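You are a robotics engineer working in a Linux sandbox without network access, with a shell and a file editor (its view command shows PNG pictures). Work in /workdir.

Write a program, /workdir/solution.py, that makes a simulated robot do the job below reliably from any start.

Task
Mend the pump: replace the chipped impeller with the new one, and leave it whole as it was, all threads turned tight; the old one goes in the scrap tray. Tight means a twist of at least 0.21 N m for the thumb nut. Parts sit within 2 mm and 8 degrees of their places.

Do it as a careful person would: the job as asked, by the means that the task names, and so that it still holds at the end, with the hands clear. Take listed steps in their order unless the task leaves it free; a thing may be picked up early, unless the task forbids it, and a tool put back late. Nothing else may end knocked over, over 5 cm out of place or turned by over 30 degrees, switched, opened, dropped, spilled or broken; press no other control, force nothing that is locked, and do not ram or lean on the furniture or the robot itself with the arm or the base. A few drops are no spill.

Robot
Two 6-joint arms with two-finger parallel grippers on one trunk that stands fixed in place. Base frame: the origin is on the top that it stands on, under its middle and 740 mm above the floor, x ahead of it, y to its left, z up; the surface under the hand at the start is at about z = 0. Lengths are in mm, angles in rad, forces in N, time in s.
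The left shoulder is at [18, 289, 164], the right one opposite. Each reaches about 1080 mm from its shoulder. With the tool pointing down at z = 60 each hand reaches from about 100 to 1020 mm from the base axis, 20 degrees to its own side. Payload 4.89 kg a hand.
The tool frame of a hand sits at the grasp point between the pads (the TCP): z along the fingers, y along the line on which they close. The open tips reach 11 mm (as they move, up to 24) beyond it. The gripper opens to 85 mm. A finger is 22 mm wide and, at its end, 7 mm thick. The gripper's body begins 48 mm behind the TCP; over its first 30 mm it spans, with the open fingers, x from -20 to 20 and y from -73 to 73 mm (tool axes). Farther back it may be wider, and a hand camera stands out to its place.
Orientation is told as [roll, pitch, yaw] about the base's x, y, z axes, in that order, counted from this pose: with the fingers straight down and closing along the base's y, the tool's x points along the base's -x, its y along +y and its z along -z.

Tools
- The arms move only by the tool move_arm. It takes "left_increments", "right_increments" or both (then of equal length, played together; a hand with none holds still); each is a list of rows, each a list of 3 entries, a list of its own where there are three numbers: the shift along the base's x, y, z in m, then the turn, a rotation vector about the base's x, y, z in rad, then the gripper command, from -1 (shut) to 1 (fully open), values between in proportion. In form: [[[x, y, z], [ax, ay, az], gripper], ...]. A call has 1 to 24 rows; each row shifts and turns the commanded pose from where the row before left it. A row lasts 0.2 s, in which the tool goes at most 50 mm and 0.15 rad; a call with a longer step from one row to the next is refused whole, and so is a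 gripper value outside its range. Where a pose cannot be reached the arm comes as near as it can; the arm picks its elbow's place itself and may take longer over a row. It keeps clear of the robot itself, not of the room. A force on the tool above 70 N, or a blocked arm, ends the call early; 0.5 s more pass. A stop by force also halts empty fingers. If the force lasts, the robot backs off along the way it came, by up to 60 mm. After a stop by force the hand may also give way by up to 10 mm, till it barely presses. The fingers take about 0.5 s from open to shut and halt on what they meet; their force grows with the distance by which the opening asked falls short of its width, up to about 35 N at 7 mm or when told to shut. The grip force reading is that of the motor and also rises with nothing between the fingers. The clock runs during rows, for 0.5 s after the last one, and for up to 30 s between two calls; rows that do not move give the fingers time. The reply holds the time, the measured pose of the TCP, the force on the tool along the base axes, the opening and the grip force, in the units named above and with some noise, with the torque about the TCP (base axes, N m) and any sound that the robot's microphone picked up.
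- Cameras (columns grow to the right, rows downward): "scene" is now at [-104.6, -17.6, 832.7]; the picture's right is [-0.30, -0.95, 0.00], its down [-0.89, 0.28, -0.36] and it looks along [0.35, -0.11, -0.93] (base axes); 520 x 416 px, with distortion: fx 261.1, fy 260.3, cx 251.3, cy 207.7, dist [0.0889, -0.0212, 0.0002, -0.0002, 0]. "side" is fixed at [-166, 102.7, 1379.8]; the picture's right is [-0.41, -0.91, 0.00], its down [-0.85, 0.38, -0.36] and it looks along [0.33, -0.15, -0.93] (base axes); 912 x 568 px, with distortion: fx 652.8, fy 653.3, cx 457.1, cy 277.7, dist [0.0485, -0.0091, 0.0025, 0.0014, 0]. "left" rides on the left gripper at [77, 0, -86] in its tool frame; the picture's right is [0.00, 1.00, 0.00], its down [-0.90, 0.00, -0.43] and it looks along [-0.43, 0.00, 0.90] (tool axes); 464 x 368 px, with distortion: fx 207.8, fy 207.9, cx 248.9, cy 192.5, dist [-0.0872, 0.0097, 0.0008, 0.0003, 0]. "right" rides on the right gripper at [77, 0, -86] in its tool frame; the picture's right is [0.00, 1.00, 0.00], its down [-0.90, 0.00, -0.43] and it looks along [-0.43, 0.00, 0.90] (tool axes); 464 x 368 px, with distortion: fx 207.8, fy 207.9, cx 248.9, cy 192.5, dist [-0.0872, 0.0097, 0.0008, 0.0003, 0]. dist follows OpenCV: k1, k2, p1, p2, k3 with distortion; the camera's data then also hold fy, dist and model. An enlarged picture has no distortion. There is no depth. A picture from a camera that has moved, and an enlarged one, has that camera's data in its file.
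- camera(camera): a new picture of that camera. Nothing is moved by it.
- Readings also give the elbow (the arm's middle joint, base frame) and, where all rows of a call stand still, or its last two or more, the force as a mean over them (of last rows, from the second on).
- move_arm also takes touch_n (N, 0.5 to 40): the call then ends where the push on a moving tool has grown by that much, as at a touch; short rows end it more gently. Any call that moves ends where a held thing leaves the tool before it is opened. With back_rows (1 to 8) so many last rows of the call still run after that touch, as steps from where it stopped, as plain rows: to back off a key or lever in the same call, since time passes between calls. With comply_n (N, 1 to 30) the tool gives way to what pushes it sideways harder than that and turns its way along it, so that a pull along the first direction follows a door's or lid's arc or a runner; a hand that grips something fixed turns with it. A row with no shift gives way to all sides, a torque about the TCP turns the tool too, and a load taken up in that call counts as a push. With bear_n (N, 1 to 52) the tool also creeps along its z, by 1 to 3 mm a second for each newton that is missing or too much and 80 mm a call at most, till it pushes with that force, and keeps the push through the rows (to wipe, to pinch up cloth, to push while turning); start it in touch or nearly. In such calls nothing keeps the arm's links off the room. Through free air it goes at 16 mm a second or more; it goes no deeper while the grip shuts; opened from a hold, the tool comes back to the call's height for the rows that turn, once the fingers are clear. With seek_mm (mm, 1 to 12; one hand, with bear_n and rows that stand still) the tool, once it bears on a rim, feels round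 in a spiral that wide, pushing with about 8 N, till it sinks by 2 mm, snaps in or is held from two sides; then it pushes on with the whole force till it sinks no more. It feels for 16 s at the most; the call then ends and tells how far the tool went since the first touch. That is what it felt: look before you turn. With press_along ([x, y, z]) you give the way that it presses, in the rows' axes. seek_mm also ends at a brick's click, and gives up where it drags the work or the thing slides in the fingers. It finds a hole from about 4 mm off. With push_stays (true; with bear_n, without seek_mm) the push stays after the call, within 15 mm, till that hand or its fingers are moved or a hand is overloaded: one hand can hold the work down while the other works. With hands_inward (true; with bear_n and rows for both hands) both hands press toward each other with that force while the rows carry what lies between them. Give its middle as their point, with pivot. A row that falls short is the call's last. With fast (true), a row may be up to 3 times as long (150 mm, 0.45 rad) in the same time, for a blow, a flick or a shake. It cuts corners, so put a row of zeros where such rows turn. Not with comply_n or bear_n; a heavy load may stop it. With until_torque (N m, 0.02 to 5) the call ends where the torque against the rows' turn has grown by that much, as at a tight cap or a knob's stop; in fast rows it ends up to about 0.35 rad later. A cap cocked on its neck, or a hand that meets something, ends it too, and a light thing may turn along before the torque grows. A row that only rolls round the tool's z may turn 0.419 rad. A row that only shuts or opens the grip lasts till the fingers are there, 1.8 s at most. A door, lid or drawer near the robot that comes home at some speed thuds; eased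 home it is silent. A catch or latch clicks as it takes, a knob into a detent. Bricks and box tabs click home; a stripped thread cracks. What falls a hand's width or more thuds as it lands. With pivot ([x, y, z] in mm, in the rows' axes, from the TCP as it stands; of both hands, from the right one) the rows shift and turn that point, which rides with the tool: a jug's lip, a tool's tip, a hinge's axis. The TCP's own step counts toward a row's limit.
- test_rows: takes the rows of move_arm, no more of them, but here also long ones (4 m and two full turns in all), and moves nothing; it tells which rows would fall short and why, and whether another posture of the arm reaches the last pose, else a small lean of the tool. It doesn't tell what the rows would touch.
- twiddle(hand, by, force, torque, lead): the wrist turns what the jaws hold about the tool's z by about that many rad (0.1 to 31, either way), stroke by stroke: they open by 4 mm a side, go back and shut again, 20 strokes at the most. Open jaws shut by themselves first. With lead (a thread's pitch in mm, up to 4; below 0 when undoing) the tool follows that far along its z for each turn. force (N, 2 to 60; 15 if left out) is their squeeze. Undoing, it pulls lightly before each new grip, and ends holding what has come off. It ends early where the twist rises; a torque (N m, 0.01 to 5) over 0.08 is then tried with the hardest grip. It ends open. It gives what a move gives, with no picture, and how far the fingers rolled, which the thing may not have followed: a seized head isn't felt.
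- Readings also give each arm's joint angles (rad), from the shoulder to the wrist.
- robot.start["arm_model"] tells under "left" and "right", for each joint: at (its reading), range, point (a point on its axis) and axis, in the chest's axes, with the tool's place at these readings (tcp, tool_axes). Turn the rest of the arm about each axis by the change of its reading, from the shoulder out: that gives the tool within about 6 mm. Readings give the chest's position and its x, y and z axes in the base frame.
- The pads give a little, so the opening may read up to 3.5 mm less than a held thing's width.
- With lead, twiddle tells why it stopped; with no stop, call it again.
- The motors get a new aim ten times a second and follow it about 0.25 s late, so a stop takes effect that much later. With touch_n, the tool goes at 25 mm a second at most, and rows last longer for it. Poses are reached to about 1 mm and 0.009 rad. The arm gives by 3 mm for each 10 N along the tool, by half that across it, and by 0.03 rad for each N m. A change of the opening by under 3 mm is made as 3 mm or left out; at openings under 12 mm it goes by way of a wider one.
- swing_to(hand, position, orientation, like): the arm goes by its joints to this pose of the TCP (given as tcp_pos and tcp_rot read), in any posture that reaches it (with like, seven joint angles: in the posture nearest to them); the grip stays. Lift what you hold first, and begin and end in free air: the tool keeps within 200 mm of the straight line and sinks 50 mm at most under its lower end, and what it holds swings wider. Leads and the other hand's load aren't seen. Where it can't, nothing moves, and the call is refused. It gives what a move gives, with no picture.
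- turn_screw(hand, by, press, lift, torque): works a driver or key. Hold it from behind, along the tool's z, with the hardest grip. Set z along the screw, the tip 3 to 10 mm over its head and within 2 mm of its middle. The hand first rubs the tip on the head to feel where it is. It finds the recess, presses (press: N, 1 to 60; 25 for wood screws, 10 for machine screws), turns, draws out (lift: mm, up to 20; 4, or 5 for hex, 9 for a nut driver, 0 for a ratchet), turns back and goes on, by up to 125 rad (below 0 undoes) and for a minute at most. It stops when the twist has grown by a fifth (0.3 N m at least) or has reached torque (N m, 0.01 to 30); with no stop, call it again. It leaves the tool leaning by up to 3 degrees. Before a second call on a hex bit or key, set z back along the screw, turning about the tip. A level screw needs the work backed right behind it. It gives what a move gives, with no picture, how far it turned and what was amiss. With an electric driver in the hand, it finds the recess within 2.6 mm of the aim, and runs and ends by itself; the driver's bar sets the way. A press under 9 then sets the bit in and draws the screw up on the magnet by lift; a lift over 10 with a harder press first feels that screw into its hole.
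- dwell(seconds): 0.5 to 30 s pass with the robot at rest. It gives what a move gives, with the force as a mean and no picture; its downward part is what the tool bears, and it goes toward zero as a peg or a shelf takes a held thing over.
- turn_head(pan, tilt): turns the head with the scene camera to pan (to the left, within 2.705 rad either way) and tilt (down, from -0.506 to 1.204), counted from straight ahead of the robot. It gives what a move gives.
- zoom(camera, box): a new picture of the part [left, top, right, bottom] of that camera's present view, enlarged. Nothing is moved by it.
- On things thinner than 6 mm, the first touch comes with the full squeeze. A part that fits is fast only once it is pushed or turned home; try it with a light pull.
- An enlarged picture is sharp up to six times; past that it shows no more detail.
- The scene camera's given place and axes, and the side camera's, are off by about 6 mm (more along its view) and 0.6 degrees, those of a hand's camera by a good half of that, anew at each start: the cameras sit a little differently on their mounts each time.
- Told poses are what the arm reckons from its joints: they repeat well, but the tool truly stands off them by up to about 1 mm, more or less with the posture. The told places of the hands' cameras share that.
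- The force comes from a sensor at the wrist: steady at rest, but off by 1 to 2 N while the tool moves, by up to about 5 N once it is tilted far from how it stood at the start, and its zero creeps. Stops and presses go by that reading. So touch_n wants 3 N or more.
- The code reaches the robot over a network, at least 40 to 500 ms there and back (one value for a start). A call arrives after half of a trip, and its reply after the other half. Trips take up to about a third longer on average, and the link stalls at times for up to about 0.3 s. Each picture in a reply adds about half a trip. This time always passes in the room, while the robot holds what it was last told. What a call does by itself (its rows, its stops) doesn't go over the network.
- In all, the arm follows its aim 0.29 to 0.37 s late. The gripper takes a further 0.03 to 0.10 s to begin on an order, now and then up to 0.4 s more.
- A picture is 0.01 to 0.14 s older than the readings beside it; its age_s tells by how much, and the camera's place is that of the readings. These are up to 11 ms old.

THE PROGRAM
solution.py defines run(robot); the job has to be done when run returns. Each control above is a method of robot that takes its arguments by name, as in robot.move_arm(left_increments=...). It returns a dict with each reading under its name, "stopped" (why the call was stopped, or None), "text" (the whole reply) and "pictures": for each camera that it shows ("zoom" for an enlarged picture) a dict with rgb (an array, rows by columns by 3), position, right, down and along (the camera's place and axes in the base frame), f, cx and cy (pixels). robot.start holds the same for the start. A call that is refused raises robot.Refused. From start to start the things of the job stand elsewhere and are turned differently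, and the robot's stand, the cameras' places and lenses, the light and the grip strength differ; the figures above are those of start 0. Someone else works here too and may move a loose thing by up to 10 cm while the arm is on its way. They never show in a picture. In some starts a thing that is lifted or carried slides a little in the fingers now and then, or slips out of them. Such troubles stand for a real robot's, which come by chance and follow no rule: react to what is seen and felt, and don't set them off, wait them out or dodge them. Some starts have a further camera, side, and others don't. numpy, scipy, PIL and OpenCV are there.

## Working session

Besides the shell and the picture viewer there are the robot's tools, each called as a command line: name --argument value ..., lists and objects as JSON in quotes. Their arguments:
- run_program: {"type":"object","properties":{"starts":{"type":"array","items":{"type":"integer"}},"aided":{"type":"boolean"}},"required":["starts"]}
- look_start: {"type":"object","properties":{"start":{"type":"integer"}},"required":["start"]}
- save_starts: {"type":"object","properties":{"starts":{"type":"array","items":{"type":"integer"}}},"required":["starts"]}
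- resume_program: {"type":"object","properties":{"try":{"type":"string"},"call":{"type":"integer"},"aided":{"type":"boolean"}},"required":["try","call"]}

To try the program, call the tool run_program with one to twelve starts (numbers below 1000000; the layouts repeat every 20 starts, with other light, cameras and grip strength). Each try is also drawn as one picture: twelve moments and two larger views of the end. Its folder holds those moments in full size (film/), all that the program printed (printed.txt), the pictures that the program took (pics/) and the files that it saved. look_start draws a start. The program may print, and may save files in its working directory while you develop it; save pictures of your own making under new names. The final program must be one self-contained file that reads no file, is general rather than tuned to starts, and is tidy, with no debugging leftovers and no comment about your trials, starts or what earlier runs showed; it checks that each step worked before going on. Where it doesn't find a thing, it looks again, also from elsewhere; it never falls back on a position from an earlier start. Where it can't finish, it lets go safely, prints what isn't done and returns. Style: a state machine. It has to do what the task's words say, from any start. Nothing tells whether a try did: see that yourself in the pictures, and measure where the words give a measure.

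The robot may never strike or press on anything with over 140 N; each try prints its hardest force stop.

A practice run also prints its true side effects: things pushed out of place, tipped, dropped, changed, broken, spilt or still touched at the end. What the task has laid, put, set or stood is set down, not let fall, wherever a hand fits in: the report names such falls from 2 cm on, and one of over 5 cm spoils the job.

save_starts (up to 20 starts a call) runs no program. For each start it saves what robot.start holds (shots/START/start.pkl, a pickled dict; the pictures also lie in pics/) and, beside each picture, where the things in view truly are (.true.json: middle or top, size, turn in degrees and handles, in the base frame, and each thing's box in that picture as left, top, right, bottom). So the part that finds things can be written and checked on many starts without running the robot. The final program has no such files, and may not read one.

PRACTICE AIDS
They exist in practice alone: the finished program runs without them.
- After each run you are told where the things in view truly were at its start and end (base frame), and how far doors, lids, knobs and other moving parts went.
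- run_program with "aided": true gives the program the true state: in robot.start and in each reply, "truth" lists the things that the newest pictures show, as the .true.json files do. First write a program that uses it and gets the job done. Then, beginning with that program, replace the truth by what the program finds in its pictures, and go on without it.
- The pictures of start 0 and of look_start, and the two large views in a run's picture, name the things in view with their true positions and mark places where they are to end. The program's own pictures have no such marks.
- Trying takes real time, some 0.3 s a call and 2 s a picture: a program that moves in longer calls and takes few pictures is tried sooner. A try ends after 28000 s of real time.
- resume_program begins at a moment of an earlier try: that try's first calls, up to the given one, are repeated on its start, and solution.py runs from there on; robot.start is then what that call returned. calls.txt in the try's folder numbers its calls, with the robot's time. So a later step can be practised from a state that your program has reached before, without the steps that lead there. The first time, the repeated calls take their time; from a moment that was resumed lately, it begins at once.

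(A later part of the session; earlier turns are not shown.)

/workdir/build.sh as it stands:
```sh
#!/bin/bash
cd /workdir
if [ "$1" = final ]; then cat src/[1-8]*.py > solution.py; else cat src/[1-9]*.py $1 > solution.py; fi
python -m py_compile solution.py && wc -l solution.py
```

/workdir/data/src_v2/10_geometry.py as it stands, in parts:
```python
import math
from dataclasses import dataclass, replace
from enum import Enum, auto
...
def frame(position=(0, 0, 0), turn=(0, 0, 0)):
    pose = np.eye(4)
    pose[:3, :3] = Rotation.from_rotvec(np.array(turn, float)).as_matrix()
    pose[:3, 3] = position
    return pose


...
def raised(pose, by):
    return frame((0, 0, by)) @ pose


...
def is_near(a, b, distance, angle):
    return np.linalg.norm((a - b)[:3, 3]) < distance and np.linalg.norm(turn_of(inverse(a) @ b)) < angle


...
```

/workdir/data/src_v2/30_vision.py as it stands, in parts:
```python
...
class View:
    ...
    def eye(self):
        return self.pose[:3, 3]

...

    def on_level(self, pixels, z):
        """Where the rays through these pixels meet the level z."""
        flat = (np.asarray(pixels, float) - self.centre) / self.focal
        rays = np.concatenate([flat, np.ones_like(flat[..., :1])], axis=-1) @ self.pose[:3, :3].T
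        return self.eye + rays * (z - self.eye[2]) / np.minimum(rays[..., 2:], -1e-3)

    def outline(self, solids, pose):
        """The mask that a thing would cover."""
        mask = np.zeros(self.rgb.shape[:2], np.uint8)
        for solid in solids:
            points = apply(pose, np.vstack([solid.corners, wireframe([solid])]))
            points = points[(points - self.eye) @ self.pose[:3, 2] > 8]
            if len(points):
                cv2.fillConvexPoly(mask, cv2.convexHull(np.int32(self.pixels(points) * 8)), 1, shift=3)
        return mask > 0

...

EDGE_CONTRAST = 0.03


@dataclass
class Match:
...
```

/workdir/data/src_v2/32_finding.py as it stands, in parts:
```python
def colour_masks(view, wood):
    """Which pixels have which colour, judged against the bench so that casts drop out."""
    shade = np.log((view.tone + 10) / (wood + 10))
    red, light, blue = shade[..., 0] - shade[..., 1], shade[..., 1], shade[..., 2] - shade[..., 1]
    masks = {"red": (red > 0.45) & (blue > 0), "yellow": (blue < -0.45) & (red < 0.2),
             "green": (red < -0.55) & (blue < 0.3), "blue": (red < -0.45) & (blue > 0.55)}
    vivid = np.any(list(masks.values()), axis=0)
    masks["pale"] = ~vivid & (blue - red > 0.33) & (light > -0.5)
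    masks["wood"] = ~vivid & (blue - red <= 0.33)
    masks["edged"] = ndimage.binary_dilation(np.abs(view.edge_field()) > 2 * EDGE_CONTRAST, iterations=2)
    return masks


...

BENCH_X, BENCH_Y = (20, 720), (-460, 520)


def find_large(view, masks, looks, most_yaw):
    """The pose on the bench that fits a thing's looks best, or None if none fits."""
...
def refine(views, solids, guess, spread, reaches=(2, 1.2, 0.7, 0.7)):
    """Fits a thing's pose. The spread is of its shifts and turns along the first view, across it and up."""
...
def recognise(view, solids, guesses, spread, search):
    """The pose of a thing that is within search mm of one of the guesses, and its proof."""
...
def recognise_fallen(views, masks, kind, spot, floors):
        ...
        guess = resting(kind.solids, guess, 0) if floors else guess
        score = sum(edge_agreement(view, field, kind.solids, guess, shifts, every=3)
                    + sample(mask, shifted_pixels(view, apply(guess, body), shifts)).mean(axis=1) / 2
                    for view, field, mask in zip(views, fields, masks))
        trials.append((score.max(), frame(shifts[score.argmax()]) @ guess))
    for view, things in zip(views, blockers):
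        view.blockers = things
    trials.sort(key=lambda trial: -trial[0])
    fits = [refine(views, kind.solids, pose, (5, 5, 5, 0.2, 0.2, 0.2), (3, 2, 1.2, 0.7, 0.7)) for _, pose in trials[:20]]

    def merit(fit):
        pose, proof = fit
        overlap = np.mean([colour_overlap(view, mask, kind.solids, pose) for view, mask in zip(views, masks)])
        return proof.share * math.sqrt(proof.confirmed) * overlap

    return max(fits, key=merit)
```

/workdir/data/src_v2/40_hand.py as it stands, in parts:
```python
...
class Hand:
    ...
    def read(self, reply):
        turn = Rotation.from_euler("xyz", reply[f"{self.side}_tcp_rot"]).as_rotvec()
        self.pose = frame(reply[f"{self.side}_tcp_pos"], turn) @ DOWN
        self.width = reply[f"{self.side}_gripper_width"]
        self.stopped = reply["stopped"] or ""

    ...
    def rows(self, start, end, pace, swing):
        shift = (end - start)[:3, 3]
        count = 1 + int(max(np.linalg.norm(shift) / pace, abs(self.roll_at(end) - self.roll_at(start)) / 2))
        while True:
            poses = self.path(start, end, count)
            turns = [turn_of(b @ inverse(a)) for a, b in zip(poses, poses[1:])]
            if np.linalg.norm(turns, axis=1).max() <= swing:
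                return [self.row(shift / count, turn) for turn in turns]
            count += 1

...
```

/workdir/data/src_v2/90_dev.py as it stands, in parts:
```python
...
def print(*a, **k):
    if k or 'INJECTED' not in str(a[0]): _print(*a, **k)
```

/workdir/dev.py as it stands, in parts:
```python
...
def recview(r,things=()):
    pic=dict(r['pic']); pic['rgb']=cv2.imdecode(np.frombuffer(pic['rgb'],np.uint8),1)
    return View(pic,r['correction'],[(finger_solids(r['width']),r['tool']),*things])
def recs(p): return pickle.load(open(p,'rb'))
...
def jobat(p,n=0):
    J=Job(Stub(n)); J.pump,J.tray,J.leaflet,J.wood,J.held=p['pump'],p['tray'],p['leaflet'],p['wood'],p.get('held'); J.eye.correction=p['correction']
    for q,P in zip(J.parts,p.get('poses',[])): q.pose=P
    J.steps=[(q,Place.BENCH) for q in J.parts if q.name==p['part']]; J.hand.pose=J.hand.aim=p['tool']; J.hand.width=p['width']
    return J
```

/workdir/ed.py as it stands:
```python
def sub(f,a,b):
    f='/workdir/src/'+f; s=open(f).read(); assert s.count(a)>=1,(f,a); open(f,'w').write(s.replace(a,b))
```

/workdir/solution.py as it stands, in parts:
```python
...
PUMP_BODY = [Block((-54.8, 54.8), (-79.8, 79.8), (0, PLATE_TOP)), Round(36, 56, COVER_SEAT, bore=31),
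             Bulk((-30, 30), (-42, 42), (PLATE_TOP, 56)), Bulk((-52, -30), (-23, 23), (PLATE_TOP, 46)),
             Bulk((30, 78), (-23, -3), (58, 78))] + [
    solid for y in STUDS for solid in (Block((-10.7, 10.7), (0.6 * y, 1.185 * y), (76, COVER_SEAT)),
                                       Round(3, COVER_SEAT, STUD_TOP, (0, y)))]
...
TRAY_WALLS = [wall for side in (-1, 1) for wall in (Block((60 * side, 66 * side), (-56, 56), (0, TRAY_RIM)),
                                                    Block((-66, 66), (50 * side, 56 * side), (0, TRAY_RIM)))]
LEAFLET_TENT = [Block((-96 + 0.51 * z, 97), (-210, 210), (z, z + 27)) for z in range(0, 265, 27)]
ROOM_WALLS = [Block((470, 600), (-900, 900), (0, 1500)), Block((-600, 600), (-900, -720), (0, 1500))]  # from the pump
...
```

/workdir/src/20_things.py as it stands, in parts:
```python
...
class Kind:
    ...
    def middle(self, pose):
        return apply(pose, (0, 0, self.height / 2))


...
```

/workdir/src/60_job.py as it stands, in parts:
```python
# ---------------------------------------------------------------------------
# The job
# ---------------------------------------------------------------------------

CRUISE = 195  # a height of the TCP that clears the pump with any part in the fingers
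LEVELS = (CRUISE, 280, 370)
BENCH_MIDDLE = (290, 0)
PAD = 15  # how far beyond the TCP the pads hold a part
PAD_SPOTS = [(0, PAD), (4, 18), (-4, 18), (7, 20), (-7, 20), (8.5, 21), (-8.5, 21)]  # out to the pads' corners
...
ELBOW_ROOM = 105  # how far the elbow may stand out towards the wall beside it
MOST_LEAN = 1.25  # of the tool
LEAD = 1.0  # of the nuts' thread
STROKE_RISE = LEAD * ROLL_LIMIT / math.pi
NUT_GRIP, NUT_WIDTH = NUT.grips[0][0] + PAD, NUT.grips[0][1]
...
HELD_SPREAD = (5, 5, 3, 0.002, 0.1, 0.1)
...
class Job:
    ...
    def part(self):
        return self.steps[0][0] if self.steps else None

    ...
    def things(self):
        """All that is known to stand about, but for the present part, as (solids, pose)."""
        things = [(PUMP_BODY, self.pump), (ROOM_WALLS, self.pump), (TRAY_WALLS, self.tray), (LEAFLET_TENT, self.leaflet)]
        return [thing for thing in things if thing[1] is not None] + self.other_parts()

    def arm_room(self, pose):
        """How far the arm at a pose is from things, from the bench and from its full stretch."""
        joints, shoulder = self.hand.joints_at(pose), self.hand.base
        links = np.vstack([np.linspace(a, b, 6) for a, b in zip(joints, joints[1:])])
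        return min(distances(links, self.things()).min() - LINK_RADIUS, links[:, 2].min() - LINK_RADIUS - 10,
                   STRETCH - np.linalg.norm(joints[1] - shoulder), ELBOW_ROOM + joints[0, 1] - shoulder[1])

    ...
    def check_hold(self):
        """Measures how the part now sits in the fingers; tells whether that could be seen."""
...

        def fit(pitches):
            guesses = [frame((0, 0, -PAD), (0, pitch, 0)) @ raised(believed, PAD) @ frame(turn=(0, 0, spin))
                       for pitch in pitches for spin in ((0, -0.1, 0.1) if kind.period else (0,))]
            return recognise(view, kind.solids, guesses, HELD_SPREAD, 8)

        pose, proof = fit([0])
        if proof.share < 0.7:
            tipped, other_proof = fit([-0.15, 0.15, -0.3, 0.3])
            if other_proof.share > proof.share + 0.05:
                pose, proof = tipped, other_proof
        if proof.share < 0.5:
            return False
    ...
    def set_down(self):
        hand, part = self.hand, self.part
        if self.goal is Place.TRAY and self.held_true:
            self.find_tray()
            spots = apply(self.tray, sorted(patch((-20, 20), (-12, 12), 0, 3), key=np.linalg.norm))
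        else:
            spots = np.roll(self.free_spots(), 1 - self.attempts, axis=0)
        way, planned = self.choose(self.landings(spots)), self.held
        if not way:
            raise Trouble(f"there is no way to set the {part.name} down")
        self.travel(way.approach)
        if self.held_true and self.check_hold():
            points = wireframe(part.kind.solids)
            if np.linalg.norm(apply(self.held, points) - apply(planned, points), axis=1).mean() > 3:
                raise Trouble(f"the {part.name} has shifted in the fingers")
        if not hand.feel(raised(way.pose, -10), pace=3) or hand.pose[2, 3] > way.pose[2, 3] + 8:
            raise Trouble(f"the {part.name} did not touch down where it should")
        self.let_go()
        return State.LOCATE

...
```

```bash
cd /workdir && awk '/^SEAT cover/{p=1} p{print; n++} n>78{exit}' runs/028_start67/log.txt | grep -v "move t[0-9]* [0-9]*  \[.*  $" | cut -c1-170
```

```text
SEAT cover PUMP LIFTED att 1 t405
    298 zoom [219.0, 147.0, 135.0] y-89 t0;
  HOLD 298 cover [-8.2 0.3 -52.4 y-0.1 t0.7] share 0.42 from [-0.0 0.0 -53.3 y0.0 t0.1] 0s TRUE err [-9.6  0.6 15.1] y-89 t0
  HOLD 298 cover [-2.6 0.4 -54.0 y0.8 t6.1] share 0.42 from [5.7 0.0 -52.9 y0.0 t8.6] 0s TRUE err [-6.3  0.7 13.3] y-89 t0
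SET_DOWN cover PUMP LIFTED att 1 t410
    304 move t420 22 {'touch_n': 3} [320.2, 374.9, 68.0] [0.0, 0.001, 0.002] F [0.1, -0.2, 0.6] Tz 0.0 w 27.5 41.5 TOUCH 
!!! TROUBLE @304 the cover did not touch down where it should
SET_DOWN cover PUMP LIFTED att 2 t422
    311 move t431 22 {'touch_n': 3} [345.3, 375.5, 68.1] [-0.002, 0.0, 0.002] F [0.2, -0.4, 0.4] Tz -0.01 w 27.5 41.9 TOUCH 
!!! TROUBLE @311 the cover did not touch down where it should
SET_DOWN cover PUMP LIFTED att 3 t433
    318 move t441 22 {'touch_n': 3} [320.2, 350.2, 68.3] [0.002, 0.002, 0.001] F [-0.1, -0.6, 0.8] Tz -0.01 w 27.5 41.9 TOUCH 
!!! TROUBLE @318 the cover did not touch down where it should
SET_DOWN cover PUMP LIFTED att 4 t444
    325 move t452 22 {'touch_n': 3} [295.0, 399.9, 68.1] [0.0, 0.0, 0.001] F [-0.2, -0.5, 1.4] Tz -0.03 w 27.5 41.6 TOUCH 
!!! TROUBLE @325 the cover did not touch down where it should
SET_DOWN cover PUMP LIFTED att 5 t455
    332 move t463 22 {'touch_n': 3} [294.7, 374.9, 67.8] [0.0, 0.0, 0.0] F [-0.3, -0.4, 0.9] Tz 0.01 w 27.5 41.5 TOUCH 
!!! TROUBLE @332 the cover did not touch down where it should
SET_DOWN cover PUMP LIFTED att 6 t465
    338 move t470 3  [270.1, 400.2, 108.6] [0.0, 0.0, 0.0] F [-0.1, -0.4, 0.5] Tz 0.0 w 0.0 32.5  stopped in row 3 (right hand): the held thing left the tool; the command
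!!! TROUBLE @338 stopped in row 3 (right hand): the held thing left the tool; the commanded pose is now the measured one
LOCATE cover PUMP LIFTED att 7 t473
    345 zoom [267.0, 403.0, 24.0] y-90 t0;
  SEE 345 cover [266.3 402.9 -0.0 y-0.8 t0.0] share 0.85 1s TRUE err [-0.7 -0.  -0. ] y-90 t0
GRASP cover PUMP BENCH att 8 t476
    350 zoom [267.0, 403.0, 24.0] y-90 t0;
  SEE 350 cover [266.5 403.0 -0.0 y-0.8 t0.0] share 0.87 1s TRUE err [-0.5 -0.  -0. ] y-90 t0
    352 move t486 7 {'touch_n': 4} [266.5, 403.1, 53.6] [0.0, 0.0, -0.014] F [-0.2, -0.5, 0.2] Tz 0.0 w 43.6 0.1  
SEAT cover PUMP LIFTED att 8 t489
    359 zoom [219.0, 148.0, 149.0] y-89 t0;
  HOLD 359 cover [0.4 0.2 -54.2 y-0.0 t0.1] share 0.91 from [0.1 -0.0 -53.9 y-0.0 t0.0] 0s TRUE err [-0.2 -0.3  0. ] y-89 t0
    361 move t500 17 {'touch_n': 3} [217.8, 147.9, 138.0] [0.0, 0.0, 0.012] F [0.2, -0.4, 0.5] Tz -0.01 w 27.5 41.6 TOUCH 
LOCATE cover PUMP PUMP att 8 t502
    368 zoom [218.0, 148.0, 108.0] y-89 t0;
  SEE 368 cover [218.0 147.6 83.8 y0.6 t0.1] share 0.86 0s TRUE err [ 0.  -0.4 -0.2] y-89 t0
LOCATE right thumb nut PUMP BENCH att 0 t505
    372 zoom [220.0, 0.0, 14.0] y169 t0; [220.0, 300.0, 14.0] y177 t0;
```

```bash
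cd /workdir && cat > /tmp/e.py <<'E'
from ed import sub
J='60_job.py'
sub(J,"""        def fit(pitches):
            guesses = [frame((0, 0, -PAD), (0, pitch, 0)) @ raised(believed, PAD) @ frame(turn=(0, 0, spin))
                       for pitch in pitches for spin in ((0, -0.1, 0.1) if kind.period else (0,))]
            return recognise(view, kind.solids, guesses, HELD_SPREAD, 8)

        pose, proof = fit([0])
        if proof.share < 0.7:
            tipped, other_proof = fit([-0.15, 0.15, -0.3, 0.3])
            if other_proof.share > proof.share + 0.05:
                pose, proof = tipped, other_proof
""","""        def fit(slides, pitches):
            guesses = [frame((0, 0, -PAD), (0, pitch, 0)) @ raised(believed, PAD - slide) @ frame(turn=(0, 0, spin))
                       for slide, pitch, spin in product(slides, pitches, (0, -0.1, 0.1) if kind.period else (0,))]
            return recognise(view, kind.solids, guesses, HELD_SPREAD, 8)

        pose, proof = fit([0], [0])
        for slides, pitches in (([-6, 6, 12, 18], [0]), ([0, 9], [-0.3, -0.15, 0.15, 0.3])):
            if proof.share < 0.8:
                rival, rival_proof = fit(slides, pitches)
                if rival_proof.share > proof.share + 0.05:
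                    pose, proof = rival, rival_proof
""")
sub(J,"""hand.pose[2, 3] > way.pose[2, 3] + 8:""","""hand.pose[2, 3] > way.pose[2, 3] + MOST_SLIDE:""")
sub(J,"""MOST_LEAN = 1.25  # of the tool
""","""MOST_LEAN = 1.25  # of the tool
MOST_SLIDE = 18  # of a part that stays in the fingers
""")
E
PYTHONPATH=. python /tmp/e.py && cat > /tmp/t.py <<'E'
from dev import *
import sys,time
_r=recognise
import dev
for f in ['data/rec028_67.pkl','data/rec027_56.pkl','runs/026_start40/rec.pkl']:
    R,P=recs(f); seen=set()
    for r in R:
        if r['f']!='held' or r['n'] in seen: continue
        seen.add(r['n']); p=P[r['n']]
        for extra in (0,-8,-16):
            J=jobat(p); J.eye.zoom=lambda *a,**k: recview(p); J.held=frame((0,0,extra))@J.held
            sh=[]
            def rec(*a):
                x=_r(*a); sh.append(round(float(x[1].share),2)); return x
            dev.recognise=rec
            t0=time.process_time(); ok=J.check_hold()
            T=[t for t in p['truth'] if p['part'].replace('right ','').replace('left ','') in t['name']]
            mid=J.part.kind.middle(p['tool']@J.held); e=min((mid-t['centre'] for t in T),key=np.linalg.norm) if T else None
            if extra==0: print('\n',r['n'],p['part'][:9],end=' ')
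            print('|',int(ok),sh,None if e is None else e.round(1),end=' ')
E
PYTHONPATH=. python /tmp/t.py
```

```text
Traceback (most recent call last):
  File "/tmp/t.py", line 1, in <module>
    from dev import *
  File "/workdir/dev.py", line 1, in <module>
    import glob,json,pickle,numpy as np,cv2
ModuleNotFoundError: No module named 'cv2'
```

```bash
cd /workdir && PYTHONPATH=.:$PYTHONPATH python /tmp/t.py | tr -s ' '
```

```text
 81 right thu | 1 [0.95] [-0.1 -0.3 0.2] | 1 [0.88] [-0.9 -0.1 1.3] | 1 [0.61, 0.9] [ 0.1 -0.2 -0.1] 
 132 left thum | 1 [0.88] [-0.1 -0.2 -0.7] | 1 [0.88] [-1.3 -0.2 0.9] | 1 [0.63, 0.9] [-0.5 -0. -0.5] 
 156 cover | 1 [0.91] [ 0. 0. -0.7] | 1 [0.41, 0.91] [ 0. 0. -0.7] | 1 [0.35, 0.91] [ 0. 0. -0.7] 
 180 strainer | 1 [0.92] [-0.3 0.4 -0.1] | 1 [0.48, 0.93] [ 0.4 0.3 -0.7] | 1 [0.4, 0.93] [ 0.4 0.3 -0.7] 
 208 chipped i | 1 [0.92] [-0.2 0.2 -0.3] | 1 [0.92] [-0.4 0.2 0.1] | 1 [0.57, 0.92] [-0.1 0.2 -0.5] 
 236 new impel | 1 [0.87] [-0.9 0.2 0.6] | 1 [0.87] [-1.1 0.2 1.1] | 1 [0.65, 0.87] [-1. 0.2 0.9] 
 272 strainer | 1 [0.88] [-0. -0.1 0.3] | 1 [0.42, 0.89] [ 0.6 -0. 0.1] | 1 [0.5, 0.88] [ 0.7 -0. -0.1] 
 298 cover | 1 [0.42, 0.89] [-0.9 0.4 -0.5] | 1 [0.33, 0.89] [-0.9 0.4 -0.5] | 0 [0.33, 0.43, 0.4] [-1.1 0.5 30.2] 
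 359 cover | 1 [0.91] [-0.2 -0.3 0. ] | 1 [0.46, 0.91] [-0.2 -0.3 0. ] | 1 [0.36, 0.91] [-0.2 -0.3 0. ] 
 385 right thu | 1 [0.9] [-0.3 0.2 -0.7] | 1 [0.91] [-2.4 0.6 2.5] | 1 [0.73, 0.91] [-0.7 0.2 0.1] 
 450 left thum | 1 [0.91] [0.3 0.5 0.1] | 1 [0.85] [-0.5 0.6 0.9] | 1 [0.64, 0.92] [ 0.3 0.7 -0.6] 
 81 right thu | 1 [0.88] [0.6 0. 0.1] | 1 [0.84] [-0.5 0.1 0.9] | 1 [0.61, 0.88] [ 0.1 0.1 -0. ] 
 132 left thum | 1 [0.88] [-0.3 0.1 -0. ] | 1 [0.76, 0.9] [-0.2 0.1 -0.4] | 1 [0.65, 0.88] [-0.4 0.1 -0.1] 
 156 cover | 1 [0.88] [-0. -0.4 -0.5] | 1 [0.41, 0.88] [-0.1 -0.4 -0.5] | 1 [0.31, 0.88] [-0. -0.4 -0.5] 
 180 strainer | 1 [0.94] [0.3 0.1 0.5] | 1 [0.69, 0.93] [ 0. 1.2 -0.6] | 1 [0.4, 0.94] [ 0. 1.2 -0.6] 
 215 chipped i | 1 [0.82] [-0.8 1.3 -0.8] | 1 [0.76, 0.86] [-1.5 1.9 -1.7] | 1 [0.58, 0.87] [-1.3 1.8 -1.4] 
 246 new impel | 1 [0.82] [-0. 0.2 0.3] | 1 [0.86] [-1.2 0.1 2. ] | 1 [0.6, 0.85] [-0.9 0.2 1.4] 
 283 strainer | 1 [0.87] [-0.3 0.1 0.1] | 1 [0.47, 0.87] [-0.1 0.1 -0.8] | 1 [0.38, 0.87] [-0.1 0.1 -0.8] 
 316 cover | 1 [0.87] [-0.2 -0.3 -0.7] | 1 [0.42, 0.87] [-0.2 -0.3 -0.7] | 1 [0.37, 0.87] [-0.2 -0.3 -0.7] 
 353 cover | 1 [0.64, 0.68, 0.66] [-0.5 -0.6 0.7] | 1 [0.43, 0.68, 0.66] [-0.2 -0.8 0.1] | 1 [0.35, 0.68, 0.43] [-0.2 -0.8 0.2] 
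 362 cover | 1 [0.65, 0.65, 0.63] [-2.6 -1.2 -0. ] | 1 [0.41, 0.66, 0.63] [-2.6 -1.2 0. ] | 1 [0.36, 0.65, 0.56] [-2.7 -1.2 -0.1] 
 401 right thu | 1 [0.9] [-0.1 0.3 0.6] | 1 [0.86] [-2.4 -0.2 3.2] | 1 [0.56, 0.93] [-0.3 -0.1 0.2] 
 470 left thum | 1 [0.88] [ 0. -0.4 -0.1] | 1 [0.73, 0.91] [ 0.8 -0.4 -1.1] | 1 [0.64, 0.89] [ 0.6 -0.4 -0.7] 
 80 right thu | 1 [0.84] [0.1 0.2 0.7] | 1 [0.82] [0.4 0.5 1.3] | 1 [0.65, 0.88] [-0.1 0. 0.4] 
 132 left thum | 1 [0.94] [ 0.2 -0. -0.4] | 1 [0.9] [-0.6 -0.4 1. ] | 1 [0.6, 0.94] [-0. -0.4 0.2] 
 156 cover | 1 [0.88] [ 0.1 -0.3 -0.4] | 1 [0.42, 0.88] [ 0.1 -0.3 -0.4] | 1 [0.35, 0.88] [ 0.1 -0.3 -0.4] 
 180 strainer | 1 [0.92] [0. 0.6 0.2] | 1 [0.57, 0.92] [ 0.7 0.6 -0.6] | 1 [0.34, 0.92] [ 0.7 0.6 -0.6] 
 208 chipped i | 1 [0.9] [ 0.2 -0.5 -0.2] | 1 [0.58, 0.92] [ 0.7 -0.5 -1. ] | 1 [0.4, 0.92] [ 0.6 -0.5 -0.7] 
 219 chipped i | 1 [0.93] [ 0.7 0.4 -0.4] | 1 [0.83] [-0.5 0.3 1.6] | 1 [0.56, 0.93] [ 0.7 0.4 -0.5] 
 250 new impel | 1 [0.83] [-0.7 0.2 1.2] | 1 [0.86] [-1. 0.2 1.8] | 1 [0.63, 0.84] [-0.2 0.2 0.4] 
 287 strainer | 1 [0.89] [ 0.5 0.5 -0.2] | 1 [0.63, 0.89] [ 0.5 0.6 -0.5] | 1 [0.5, 0.89] [ 0.5 0.6 -0.6] 
 320 cover | 1 [0.9] [ 0.5 0.4 -0.1] | 1 [0.4, 0.9] [ 0.5 0.4 -0.1] | 1 [0.37, 0.9] [ 0.5 0.4 -0.1] 
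 354 right thu | 1 [0.91] [ 0.3 0.2 -0. ] | 1 [0.77, 0.95] [ 0.3 0.3 -0.8] | 1 [0.42, 0.96] [ 0.2 0.2 -0.7] 
 422 left thum | 1 [0.91] [ 0.1 -0.4 -0.3] | 1 [0.82] [-5.6 -1. 9.2] | 1 [0.56, 0.93] [ 0.5 -0.4 -1. ] 
```

```bash
cd /workdir && cat > /tmp/e.py <<'E'
from ed import sub
J='60_job.py'
sub(J,"""        for slides, pitches in (([-6, 6, 12, 18], [0]), ([0, 9], [-0.3, -0.15, 0.15, 0.3])):
            if proof.share < 0.8:
                rival, rival_proof = fit(slides, pitches)
                if rival_proof.share > proof.share + 0.05:
                    pose, proof = rival, rival_proof
""","""        if proof.share < 0.75 or not is_near(pose, believed, 3, math.pi):
            pose, proof = fit(range(-6, MOST_SLIDE + 1, 3), [0])
        if proof.share < 0.75:
            tipped, tipped_proof = fit([0, MOST_SLIDE / 2], [-0.3, -0.15, 0.15, 0.3])
            if tipped_proof.share > proof.share + 0.05:
                pose, proof = tipped, tipped_proof
""")
E
export PYTHONPATH=.:$PYTHONPATH; python /tmp/e.py && python /tmp/t.py | tr -s ' ' | cut -d'|' -f1,3,4; ./build.sh; awk 'length>120{print FILENAME": "FNR": "length}' src/[1-8]*.py
```

```text
 81 right thu | 1 [0.88, 0.94] [-0.3 -0.3 0.5] | 1 [0.61, 0.96] [-0.2 -0.3 0.3] 
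 132 left thum | 1 [0.88, 0.9] [-0.8 -0.1 0. ] | 1 [0.63, 0.91] [-1.4 -0.2 0.9] 
 156 cover | 1 [0.41, 0.91] [ 0. 0. -0.7] | 1 [0.35, 0.91] [ 0. 0. -0.7] 
 180 strainer | 1 [0.48, 0.93] [ 0.4 0.3 -0.7] | 1 [0.4, 0.93] [ 0.4 0.3 -0.7] 
 208 chipped i | 1 [0.92, 0.92] [-0.1 0.2 -0.4] | 1 [0.57, 0.92] [-0.1 0.2 -0.5] 
 236 new impel | 1 [0.87, 0.87] [-0.8 0.2 0.5] | 1 [0.65, 0.87] [-0.9 0.2 0.7] 
 272 strainer | 1 [0.42, 0.89] [ 0.6 -0. 0.1] | 1 [0.5, 0.88] [ 0.7 -0. -0.1] 
 298 cover | 1 [0.33, 0.89] [-0.9 0.4 -0.5] | 0 [0.33, 0.43, 0.4] [-1.1 0.5 30.2] 
 359 cover | 1 [0.46, 0.91] [-0.2 -0.3 0. ] | 1 [0.36, 0.91] [-0.2 -0.3 0. ] 
 385 right thu | 1 [0.91, 0.95] [-0.2 0.6 -0.6] | 1 [0.73, 0.91] [-0.7 0.2 0.1] 
 450 left thum | 1 [0.85, 0.96] [ 0.2 0.6 -0.3] | 1 [0.64, 0.92] [ 0.2 0.7 -0.3] 
 81 right thu | 1 [0.84, 0.89] [ 0.4 0.2 -0.4] | 1 [0.61, 0.88] [-0.1 0.1 0.3] 
 132 left thum | 1 [0.76, 0.9] [-0.2 0.1 -0.4] | 1 [0.65, 0.88] [-0.4 0.1 -0.1] 
 156 cover | 1 [0.41, 0.88] [-0.1 -0.4 -0.5] | 1 [0.31, 0.88] [-0. -0.4 -0.5] 
 180 strainer | 1 [0.69, 0.94] [ 0. 1.2 -0.6] | 1 [0.4, 0.94] [ 0. 1.2 -0.6] 
 215 chipped i | 1 [0.76, 0.86] [-1.5 1.9 -1.7] | 1 [0.58, 0.87] [-1.3 1.8 -1.4] 
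 246 new impel | 1 [0.86, 0.87] [-0.8 0.2 1.4] | 1 [0.6, 0.85] [-0.9 0.2 1.4] 
 283 strainer | 1 [0.47, 0.87] [-0.1 0.1 -0.8] | 1 [0.38, 0.87] [-0.1 0.1 -0.8] 
 316 cover | 1 [0.42, 0.87] [-0.2 -0.3 -0.7] | 1 [0.37, 0.87] [-0.2 -0.3 -0.7] 
 353 cover | 1 [0.43, 0.68, 0.66] [-0.2 -0.8 0.1] | 1 [0.35, 0.68, 0.43] [-0.2 -0.8 0.2] 
 362 cover | 1 [0.41, 0.66, 0.63] [-2.6 -1.2 0. ] | 1 [0.36, 0.65, 0.56] [-2.7 -1.2 -0. ] 
 401 right thu | 1 [0.86, 0.92] [-0.4 -0.1 0.4] | 1 [0.56, 0.93] [-0.3 -0.1 0.2] 
 470 left thum | 1 [0.73, 0.91] [ 0.8 -0.4 -1.1] | 1 [0.64, 0.89] [ 0.6 -0.4 -0.7] 
 80 right thu | 1 [0.82, 0.87] [-0.2 -0.1 0.2] | 1 [0.65, 0.88] [-0.1 0. 0.4] 
 132 left thum | 1 [0.9, 0.95] [-0.1 -0.4 0.3] | 1 [0.6, 0.94] [-0. -0.4 0.2] 
 156 cover | 1 [0.42, 0.88] [ 0.1 -0.3 -0.4] | 1 [0.35, 0.88] [ 0.1 -0.3 -0.4] 
 180 strainer | 1 [0.57, 0.92] [ 0.7 0.6 -0.6] | 1 [0.34, 0.92] [ 0.7 0.6 -0.6] 
 208 chipped i | 1 [0.58, 0.92] [ 0.8 -0.5 -1.2] | 1 [0.4, 0.92] [ 0.6 -0.5 -0.7] 
 219 chipped i | 1 [0.83, 0.93] [ 0.6 0.4 -0.3] | 1 [0.56, 0.93] [ 0.7 0.4 -0.3] 
 250 new impel | 1 [0.86, 0.84] [-0.3 0.2 0.5] | 1 [0.63, 0.84] [-0.2 0.2 0.4] 
 287 strainer | 1 [0.63, 0.89] [ 0.5 0.6 -0.6] | 1 [0.5, 0.89] [ 0.5 0.6 -0.6] 
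 320 cover | 1 [0.4, 0.9] [ 0.5 0.4 -0.1] | 1 [0.37, 0.9] [ 0.5 0.4 -0.1] 
 354 right thu | 1 [0.77, 0.96] [ 0.6 0.3 -1.2] | 1 [0.42, 0.96] [ 0.2 0.2 -0.7] 
 422 left thum | 1 [0.82, 0.94] [ 0.7 -0.3 -1.3] | 1 [0.56, 0.93] [ 0.5 -0.4 -1. ] 
1603 solution.py
src/32_finding.py: 136: 121
src/60_job.py: 128: 121
```

```bash
cd /workdir && cat > /tmp/e.py <<'E'
from ed import sub
sub('10_geometry.py',"import math\n",'''"""Mends the pump: swaps the chipped impeller for the new one and closes the pump again.

The right arm does the work, guided by its hand camera, while the left arm stands aside. The
thumb nuts, the cover and the strainer go onto the bench and the chipped impeller into the scrap
tray; then the new impeller, the strainer, the cover and the nuts go onto the pump.

Job is the state machine. After SURVEY and CALIBRATE, each step of the job runs

    LOCATE -> GRASP or UNSCREW -> LIFT -> SET_DOWN or SEAT -> LOCATE (-> PRESS or TIGHTEN) -> ADVANCE

LOCATE decides from a fresh look what the part needs next, so it also proves each step. A trouble
leads through RECOVER back into this loop, and LEAVE ends the run with the hand empty and clear.
Things are recognised by fitting the edges of simple solids to the edges in the pictures.
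"""

import math
''')
sub('32_finding.py',"""    fits = [refine(views, kind.solids, pose, (5, 5, 5, 0.2, 0.2, 0.2), (3, 2, 1.2, 0.7, 0.7)) for _, pose in trials[:20]]
""","""    fits = [refine(views, kind.solids, pose, (5, 5, 5, 0.2, 0.2, 0.2), (3, 2, 1.2, 0.7, 0.7))
            for _, pose in trials[:20]]
""")
sub('60_job.py',"""        things = [(PUMP_BODY, self.pump), (ROOM_WALLS, self.pump), (TRAY_WALLS, self.tray), (LEAFLET_TENT, self.leaflet)]
""","""        things = [(PUMP_BODY, self.pump), (ROOM_WALLS, self.pump),
                  (TRAY_WALLS, self.tray), (LEAFLET_TENT, self.leaflet)]
""")
sub('40_hand.py',"for a, b in zip(poses, poses[1:])]","for a, b in pairwise(poses)]")
sub('60_job.py',"for a, b in zip(joints, joints[1:])]","for a, b in pairwise(joints)]")
sub('30_vision.py',"""EDGE_CONTRAST = 0.03


""","")
sub('30_vision.py',"""# ---------------------------------------------------------------------------


def told_pose""","""# ---------------------------------------------------------------------------

EDGE_CONTRAST = 0.03


def told_pose""")
sub('32_finding.py',"""BENCH_X, BENCH_Y = (20, 720), (-460, 520)


""","")
sub('32_finding.py',"def colour_masks(","""# ---------------------------------------------------------------------------
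# Finding things in pictures
# ---------------------------------------------------------------------------

BENCH_X, BENCH_Y = (20, 720), (-460, 520)


def colour_masks(""")
E
export PYTHONPATH=.:$PYTHONPATH; python /tmp/e.py; ./build.sh final; awk 'length>120' solution.py; python -m pyflakes solution.py; python -m pycodestyle --max-line-length=120 solution.py; python - <<'E'
import ast,re,collections
s=open('solution.py').read(); t=ast.parse(s)
c=collections.Counter(re.findall(r'[A-Za-z_]\w*',s))
names=set()
for n in ast.walk(t):
    if isinstance(n,(ast.FunctionDef,ast.ClassDef)): names.add(n.name)
    if isinstance(n,ast.Name) and isinstance(n.ctx,ast.Store): names.add(n.id)
    if isinstance(n,ast.Attribute) and isinstance(n.ctx,ast.Store): names.add(n.attr)
    if isinstance(n,ast.alias): names.add((n.asname or n.name))
print('once:',[n for n in names if c[n]<2])
for f in ast.walk(t):
    if isinstance(f,ast.FunctionDef):
        st={n.id for n in ast.walk(f) if isinstance(n,ast.Name) and isinstance(n.ctx,ast.Store)}|{a.arg for a in f.args.args}
        ld={n.id for n in ast.walk(f) if isinstance(n,ast.Name) and isinstance(n.ctx,ast.Load)}
        if st-ld-{'_','self'}: print(f.name,st-ld-{'_','self'})
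print('blank3',[s[:m.start()].count('\n') for m in re.finditer(r'\n\n\n\n',s)], 'truth' in s, s[-30:].__repr__())
print([s[:m.start()].count('\n') for m in re.finditer(r'[^\n]\n\n?(def |class )',s) if not s[:m.start()+1].rsplit('\n',1)[-1].startswith('@')])
E
```

```text
1529 solution.py
once: ['unscrew', 'advance', 'recover', 'locate', 'tighten', 'set_down', 'on_level', 'lift', 'calibrate', 'survey']
edges {'eye'}
edges {'eye'}
blank3 [] False '(robot):\n    Job(robot).run()\n'
[]
python3.13: No module named pyflakes
python3.13: No module named pycodestyle
```

```bash
cd /workdir && python - <<'E'
s=open('src/30_vision.py').read()
a=s.index("    def on_level("); b=s.index("    def outline(")
open('src/30_vision.py','w').write(s[:a]+s[b:])
E
./build.sh final && cp solution.py data/solution_a.py
```

```text
1523 solution.py
```

run_program --starts '[100,101,102,103,104,105,106,107,108,109]'

```text
start 100: the program ran to its end; ended at 819 s after 518 calls; force stops 0; side effects: none; picture: runs/029_start100/film.png
truly, at the start (base frame, mm): new impeller middle [125.0, 156.0, 16.0], turned -28.0 degrees; pump cover middle [261.0, 27.0, 108.0], turned -85.0 degrees; thumb nut middle [256.0, 80.0, 104.0], turned -85.0 degrees; thumb nut middle [266.0, -27.0, 104.0], turned -85.0 degrees; chipped impeller middle [261.0, 27.0, 80.0], turned -85.0 degrees; pump scrap top [268.0, -287.0, 4.0], turned -120.0 degrees; pump leaflet middle [513.0, 126.0, 133.0], turned -76.0 degrees; scrap tray middle [268.0, -287.0, 14.0], turned -120.0 degrees
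truly, at the end (base frame, mm): new impeller middle [262.0, 27.0, 79.0], turned 5.0 degrees; pump cover middle [262.0, 26.0, 108.0], turned -85.0 degrees; thumb nut middle [256.0, 80.0, 104.0], turned 179.0 degrees; thumb nut middle [266.0, -27.0, 104.0], turned -70.0 degrees; chipped impeller middle [268.0, -289.0, 20.0], turned -100.0 degrees; pump scrap top [268.0, -287.0, 4.0], turned -120.0 degrees; pump leaflet middle [513.0, 126.0, 133.0], turned -76.0 degrees
SEAT: stopped in row 7 (right hand): the held thing left the tool; the commanded pose is now the measured one

start 101: the program ran to its end; ended at 695 s after 440 calls; force stops 0; side effects: none; picture: runs/029_start101/film.png
truly, at the start (base frame, mm): new impeller middle [174.0, 191.0, 16.0], turned -177.0 degrees; fluff strainer middle [239.0, 47.0, 91.0], turned -86.0 degrees; pump cover middle [239.0, 47.0, 108.0], turned -86.0 degrees; thumb nut middle [235.0, 101.0, 104.0], turned -86.0 degrees; thumb nut middle [243.0, -7.0, 104.0], turned -86.0 degrees; pump scrap top [176.0, -125.0, 4.0], turned -6.0 degrees; pump leaflet middle [540.0, 15.0, 133.0], turned -98.0 degrees
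truly, at the end (base frame, mm): new impeller middle [240.0, 47.0, 80.0], turned -176.0 degrees; fluff strainer middle [239.0, 47.0, 91.0], turned -86.0 degrees; pump cover middle [239.0, 47.0, 108.0], turned -86.0 degrees; thumb nut middle [235.0, 101.0, 104.0], turned 171.0 degrees; thumb nut middle [243.0, -7.0, 104.0], turned 177.0 degrees; chipped impeller middle [195.0, -109.0, 20.0], turned 180.0 degrees; pump scrap top [176.0, -125.0, 4.0], turned -6.0 degrees; pump leaflet middle [540.0, 15.0, 133.0], turned -98.0 degrees; scrap tray middle [176.0, -125.0, 14.0], turned -6.0 degrees

start 102: the program ran to its end; ended at 621 s after 441 calls; force stops 0; side effects: none; picture: runs/029_start102/film.png
truly, at the start (base frame, mm): new impeller middle [196.0, -66.0, 16.0], turned 97.0 degrees; pump cover middle [298.0, -6.0, 108.0], turned -94.0 degrees; thumb nut middle [302.0, 48.0, 104.0], turned -94.0 degrees; thumb nut middle [294.0, -60.0, 104.0], turned -94.0 degrees; chipped impeller middle [298.0, -6.0, 80.0], turned -94.0 degrees; pump scrap top [273.0, -241.0, 4.0], turned -62.0 degrees; pump leaflet middle [549.0, -43.0, 133.0], turned -103.0 degrees
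truly, at the end (base frame, mm): new impeller middle [298.0, -6.0, 79.0], turned 86.0 degrees; pump cover middle [298.0, -6.0, 108.0], turned -94.0 degrees; thumb nut middle [302.0, 48.0, 104.0], turned 165.0 degrees; thumb nut middle [294.0, -60.0, 104.0], turned -98.0 degrees; chipped impeller middle [273.0, -244.0, 20.0], turned -90.0 degrees; pump scrap top [273.0, -241.0, 4.0], turned -62.0 degrees; pump leaflet middle [549.0, -43.0, 133.0], turned -103.0 degrees

start 103: the program ran to its end; ended at 627 s after 440 calls; force stops 0; side effects: none; picture: runs/029_start103/film.png
truly, at the start (base frame, mm): new impeller middle [122.0, 56.0, 16.0], turned -86.0 degrees; fluff strainer middle [263.0, 44.0, 91.0], turned -96.0 degrees; pump cover middle [263.0, 44.0, 108.0], turned -96.0 degrees; thumb nut middle [269.0, 97.0, 104.0], turned -96.0 degrees; thumb nut middle [257.0, -10.0, 104.0], turned -96.0 degrees; pump scrap top [321.0, -200.0, 4.0], turned -76.0 degrees; pump leaflet middle [567.0, 113.0, 133.0], turned -84.0 degrees; scrap tray middle [321.0, -200.0, 14.0], turned -76.0 degrees
truly, at the end (base frame, mm): new impeller middle [263.0, 44.0, 80.0], turned 84.0 degrees; fluff strainer middle [263.0, 44.0, 91.0], turned -96.0 degrees; pump cover middle [263.0, 44.0, 108.0], turned -96.0 degrees; thumb nut middle [269.0, 97.0, 104.0], turned 157.0 degrees; thumb nut middle [257.0, -10.0, 104.0], turned 163.0 degrees; chipped impeller middle [320.0, -201.0, 20.0], turned -90.0 degrees; pump scrap top [321.0, -200.0, 4.0], turned -76.0 degrees; pump leaflet middle [567.0, 113.0, 133.0], turned -84.0 degrees

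start 104: the program ran to its end; ended at 769 s after 442 calls; force stops 0; side effects: none; picture: runs/029_start104/film.png
truly, at the start (base frame, mm): new impeller middle [154.0, 192.0, 16.0], turned -175.0 degrees; pump cover middle [311.0, 112.0, 108.0], turned -84.0 degrees; thumb nut middle [306.0, 165.0, 104.0], turned -84.0 degrees; thumb nut middle [316.0, 58.0, 104.0], turned -84.0 degrees; chipped impeller middle [311.0, 112.0, 80.0], turned -84.0 degrees; pump scrap top [287.0, -84.0, 4.0], turned -67.0 degrees; pump leaflet middle [567.0, 245.0, 133.0], turned -79.0 degrees; scrap tray middle [287.0, -84.0, 14.0], turned -67.0 degrees
truly, at the end (base frame, mm): new impeller middle [311.0, 112.0, 79.0], turned -174.0 degrees; pump cover middle [312.0, 112.0, 108.0], turned -84.0 degrees; thumb nut middle [306.0, 165.0, 104.0], turned -178.0 degrees; thumb nut middle [316.0, 58.0, 104.0], turned -178.0 degrees; chipped impeller middle [285.0, -85.0, 20.0], turned -90.0 degrees; pump scrap top [287.0, -84.0, 4.0], turned -67.0 degrees; scrap tray middle [287.0, -84.0, 14.0], turned -67.0 degrees
SET_DOWN: stopped in row 3 (right hand): the held thing left the tool; the commanded pose is now the measured one

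start 105: the program ran to its end; ended at 705 s after 444 calls; force stops 0; side effects: none; picture: runs/029_start105/film.png
truly, at the start (base frame, mm): new impeller middle [150.0, 96.0, 16.0], turned -141.0 degrees; pump cover middle [302.0, 81.0, 108.0], turned -85.0 degrees; thumb nut middle [297.0, 135.0, 104.0], turned -85.0 degrees; thumb nut middle [306.0, 28.0, 104.0], turned -85.0 degrees; chipped impeller middle [302.0, 81.0, 80.0], turned -85.0 degrees; pump scrap top [426.0, -196.0, 4.0], turned -96.0 degrees; pump leaflet middle [623.0, 69.0, 133.0], turned -79.0 degrees; scrap tray middle [426.0, -196.0, 14.0], turned -96.0 degrees
truly, at the end (base frame, mm): new impeller middle [302.0, 82.0, 79.0], turned -85.0 degrees; pump cover middle [301.0, 81.0, 108.0], turned -85.0 degrees; thumb nut middle [297.0, 135.0, 104.0], turned -95.0 degrees; thumb nut middle [306.0, 28.0, 104.0], turned -95.0 degrees; chipped impeller middle [429.0, -198.0, 20.0], turned -90.0 degrees; pump scrap top [426.0, -196.0, 4.0], turned -96.0 degrees

start 106: the program ran to its end; ended at 750 s after 440 calls; force stops 0; side effects: none; picture: runs/029_start106/film.png
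truly, at the start (base frame, mm): new impeller middle [181.0, 234.0, 16.0], turned 106.0 degrees; pump cover middle [288.0, 107.0, 108.0], turned -94.0 degrees; thumb nut middle [292.0, 161.0, 104.0], turned -94.0 degrees; thumb nut middle [285.0, 54.0, 104.0], turned -94.0 degrees; chipped impeller middle [288.0, 107.0, 80.0], turned -94.0 degrees; pump scrap top [262.0, -161.0, 4.0], turned -64.0 degrees; pump leaflet middle [584.0, 62.0, 133.0], turned -107.0 degrees; scrap tray middle [262.0, -161.0, 14.0], turned -64.0 degrees
truly, at the end (base frame, mm): new impeller middle [289.0, 108.0, 79.0], turned 87.0 degrees; pump cover middle [289.0, 107.0, 108.0], turned -94.0 degrees; thumb nut middle [292.0, 161.0, 104.0], turned 162.0 degrees; thumb nut middle [285.0, 54.0, 104.0], turned 157.0 degrees; chipped impeller middle [261.0, -164.0, 20.0], turned -90.0 degrees; pump scrap top [262.0, -161.0, 4.0], turned -64.0 degrees; scrap tray middle [262.0, -161.0, 14.0], turned -64.0 degrees; pump leaflet middle [584.0, 62.0, 133.0], turned -107.0 degrees

start 107: the program ran to its end; ended at 680 s after 441 calls; force stops 0; side effects: none; picture: runs/029_start107/film.png
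truly, at the start (base frame, mm): new impeller middle [338.0, 47.0, 16.0], turned -62.0 degrees; pump cover middle [219.0, 148.0, 108.0], turned -89.0 degrees; thumb nut middle [218.0, 202.0, 104.0], turned -89.0 degrees; thumb nut middle [220.0, 94.0, 104.0], turned -89.0 degrees; chipped impeller middle [219.0, 148.0, 80.0], turned -89.0 degrees; pump scrap top [298.0, -93.0, 4.0], turned -113.0 degrees; pump leaflet middle [526.0, 70.0, 133.0], turned -83.0 degrees; scrap tray middle [298.0, -93.0, 14.0], turned -113.0 degrees
truly, at the end (base frame, mm): new impeller middle [219.0, 148.0, 79.0], turned -89.0 degrees; pump cover middle [219.0, 148.0, 108.0], turned -89.0 degrees; thumb nut middle [218.0, 202.0, 104.0], turned 112.0 degrees; thumb nut middle [220.0, 94.0, 104.0], turned 158.0 degrees; chipped impeller middle [302.0, -98.0, 20.0], turned -90.0 degrees; pump scrap top [298.0, -93.0, 4.0], turned -113.0 degrees; pump leaflet middle [526.0, 70.0, 133.0], turned -83.0 degrees; scrap tray middle [298.0, -93.0, 14.0], turned -113.0 degrees

start 108: the program ran to its end; ended at 748 s after 459 calls; force stops 0; side effects: none; picture: runs/029_start108/film.png
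truly, at the start (base frame, mm): new impeller middle [78.0, 166.0, 16.0], turned -103.0 degrees; pump cover middle [190.0, 87.0, 108.0], turned -92.0 degrees; thumb nut middle [193.0, 141.0, 104.0], turned -92.0 degrees; thumb nut middle [188.0, 33.0, 104.0], turned -92.0 degrees; chipped impeller middle [190.0, 87.0, 80.0], turned -92.0 degrees; pump scrap top [174.0, -212.0, 4.0], turned -67.0 degrees; pump leaflet middle [436.0, 173.0, 133.0], turned -81.0 degrees
truly, at the end (base frame, mm): new impeller middle [191.0, 87.0, 79.0], turned -92.0 degrees; pump cover middle [190.0, 87.0, 108.0], turned -92.0 degrees; thumb nut middle [193.0, 141.0, 104.0], turned 158.0 degrees; thumb nut middle [188.0, 33.0, 104.0], turned -121.0 degrees; chipped impeller middle [186.0, -205.0, 20.0], turned 51.0 degrees; pump scrap top [174.0, -212.0, 4.0], turned -67.0 degrees; pump leaflet middle [436.0, 173.0, 133.0], turned -81.0 degrees

start 109: the program ran to its end; ended at 775 s after 476 calls; force stops 0; side effects: none; picture: runs/029_start109/film.png
truly, at the start (base frame, mm): new impeller middle [361.0, 245.0, 16.0], turned 31.0 degrees; fluff strainer middle [285.0, 108.0, 91.0], turned -84.0 degrees; pump cover middle [285.0, 108.0, 108.0], turned -84.0 degrees; thumb nut middle [280.0, 162.0, 104.0], turned -84.0 degrees; thumb nut middle [291.0, 55.0, 104.0], turned -84.0 degrees; chipped impeller middle [285.0, 108.0, 80.0], turned -84.0 degrees; pump scrap top [234.0, -106.0, 4.0], turned -47.0 degrees; pump leaflet middle [573.0, 229.0, 133.0], turned -94.0 degrees
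truly, at the end (base frame, mm): new impeller middle [285.0, 109.0, 79.0], turned 96.0 degrees; pump cover middle [285.0, 108.0, 108.0], turned -84.0 degrees; thumb nut middle [280.0, 162.0, 104.0], turned -78.0 degrees; thumb nut middle [291.0, 55.0, 104.0], turned 175.0 degrees; chipped impeller middle [234.0, -113.0, 20.0], turned -89.0 degrees; pump scrap top [234.0, -106.0, 4.0], turned -47.0 degrees; scrap tray middle [234.0, -106.0, 14.0], turned -47.0 degrees
GRASP: the cover is no longer where it was
```

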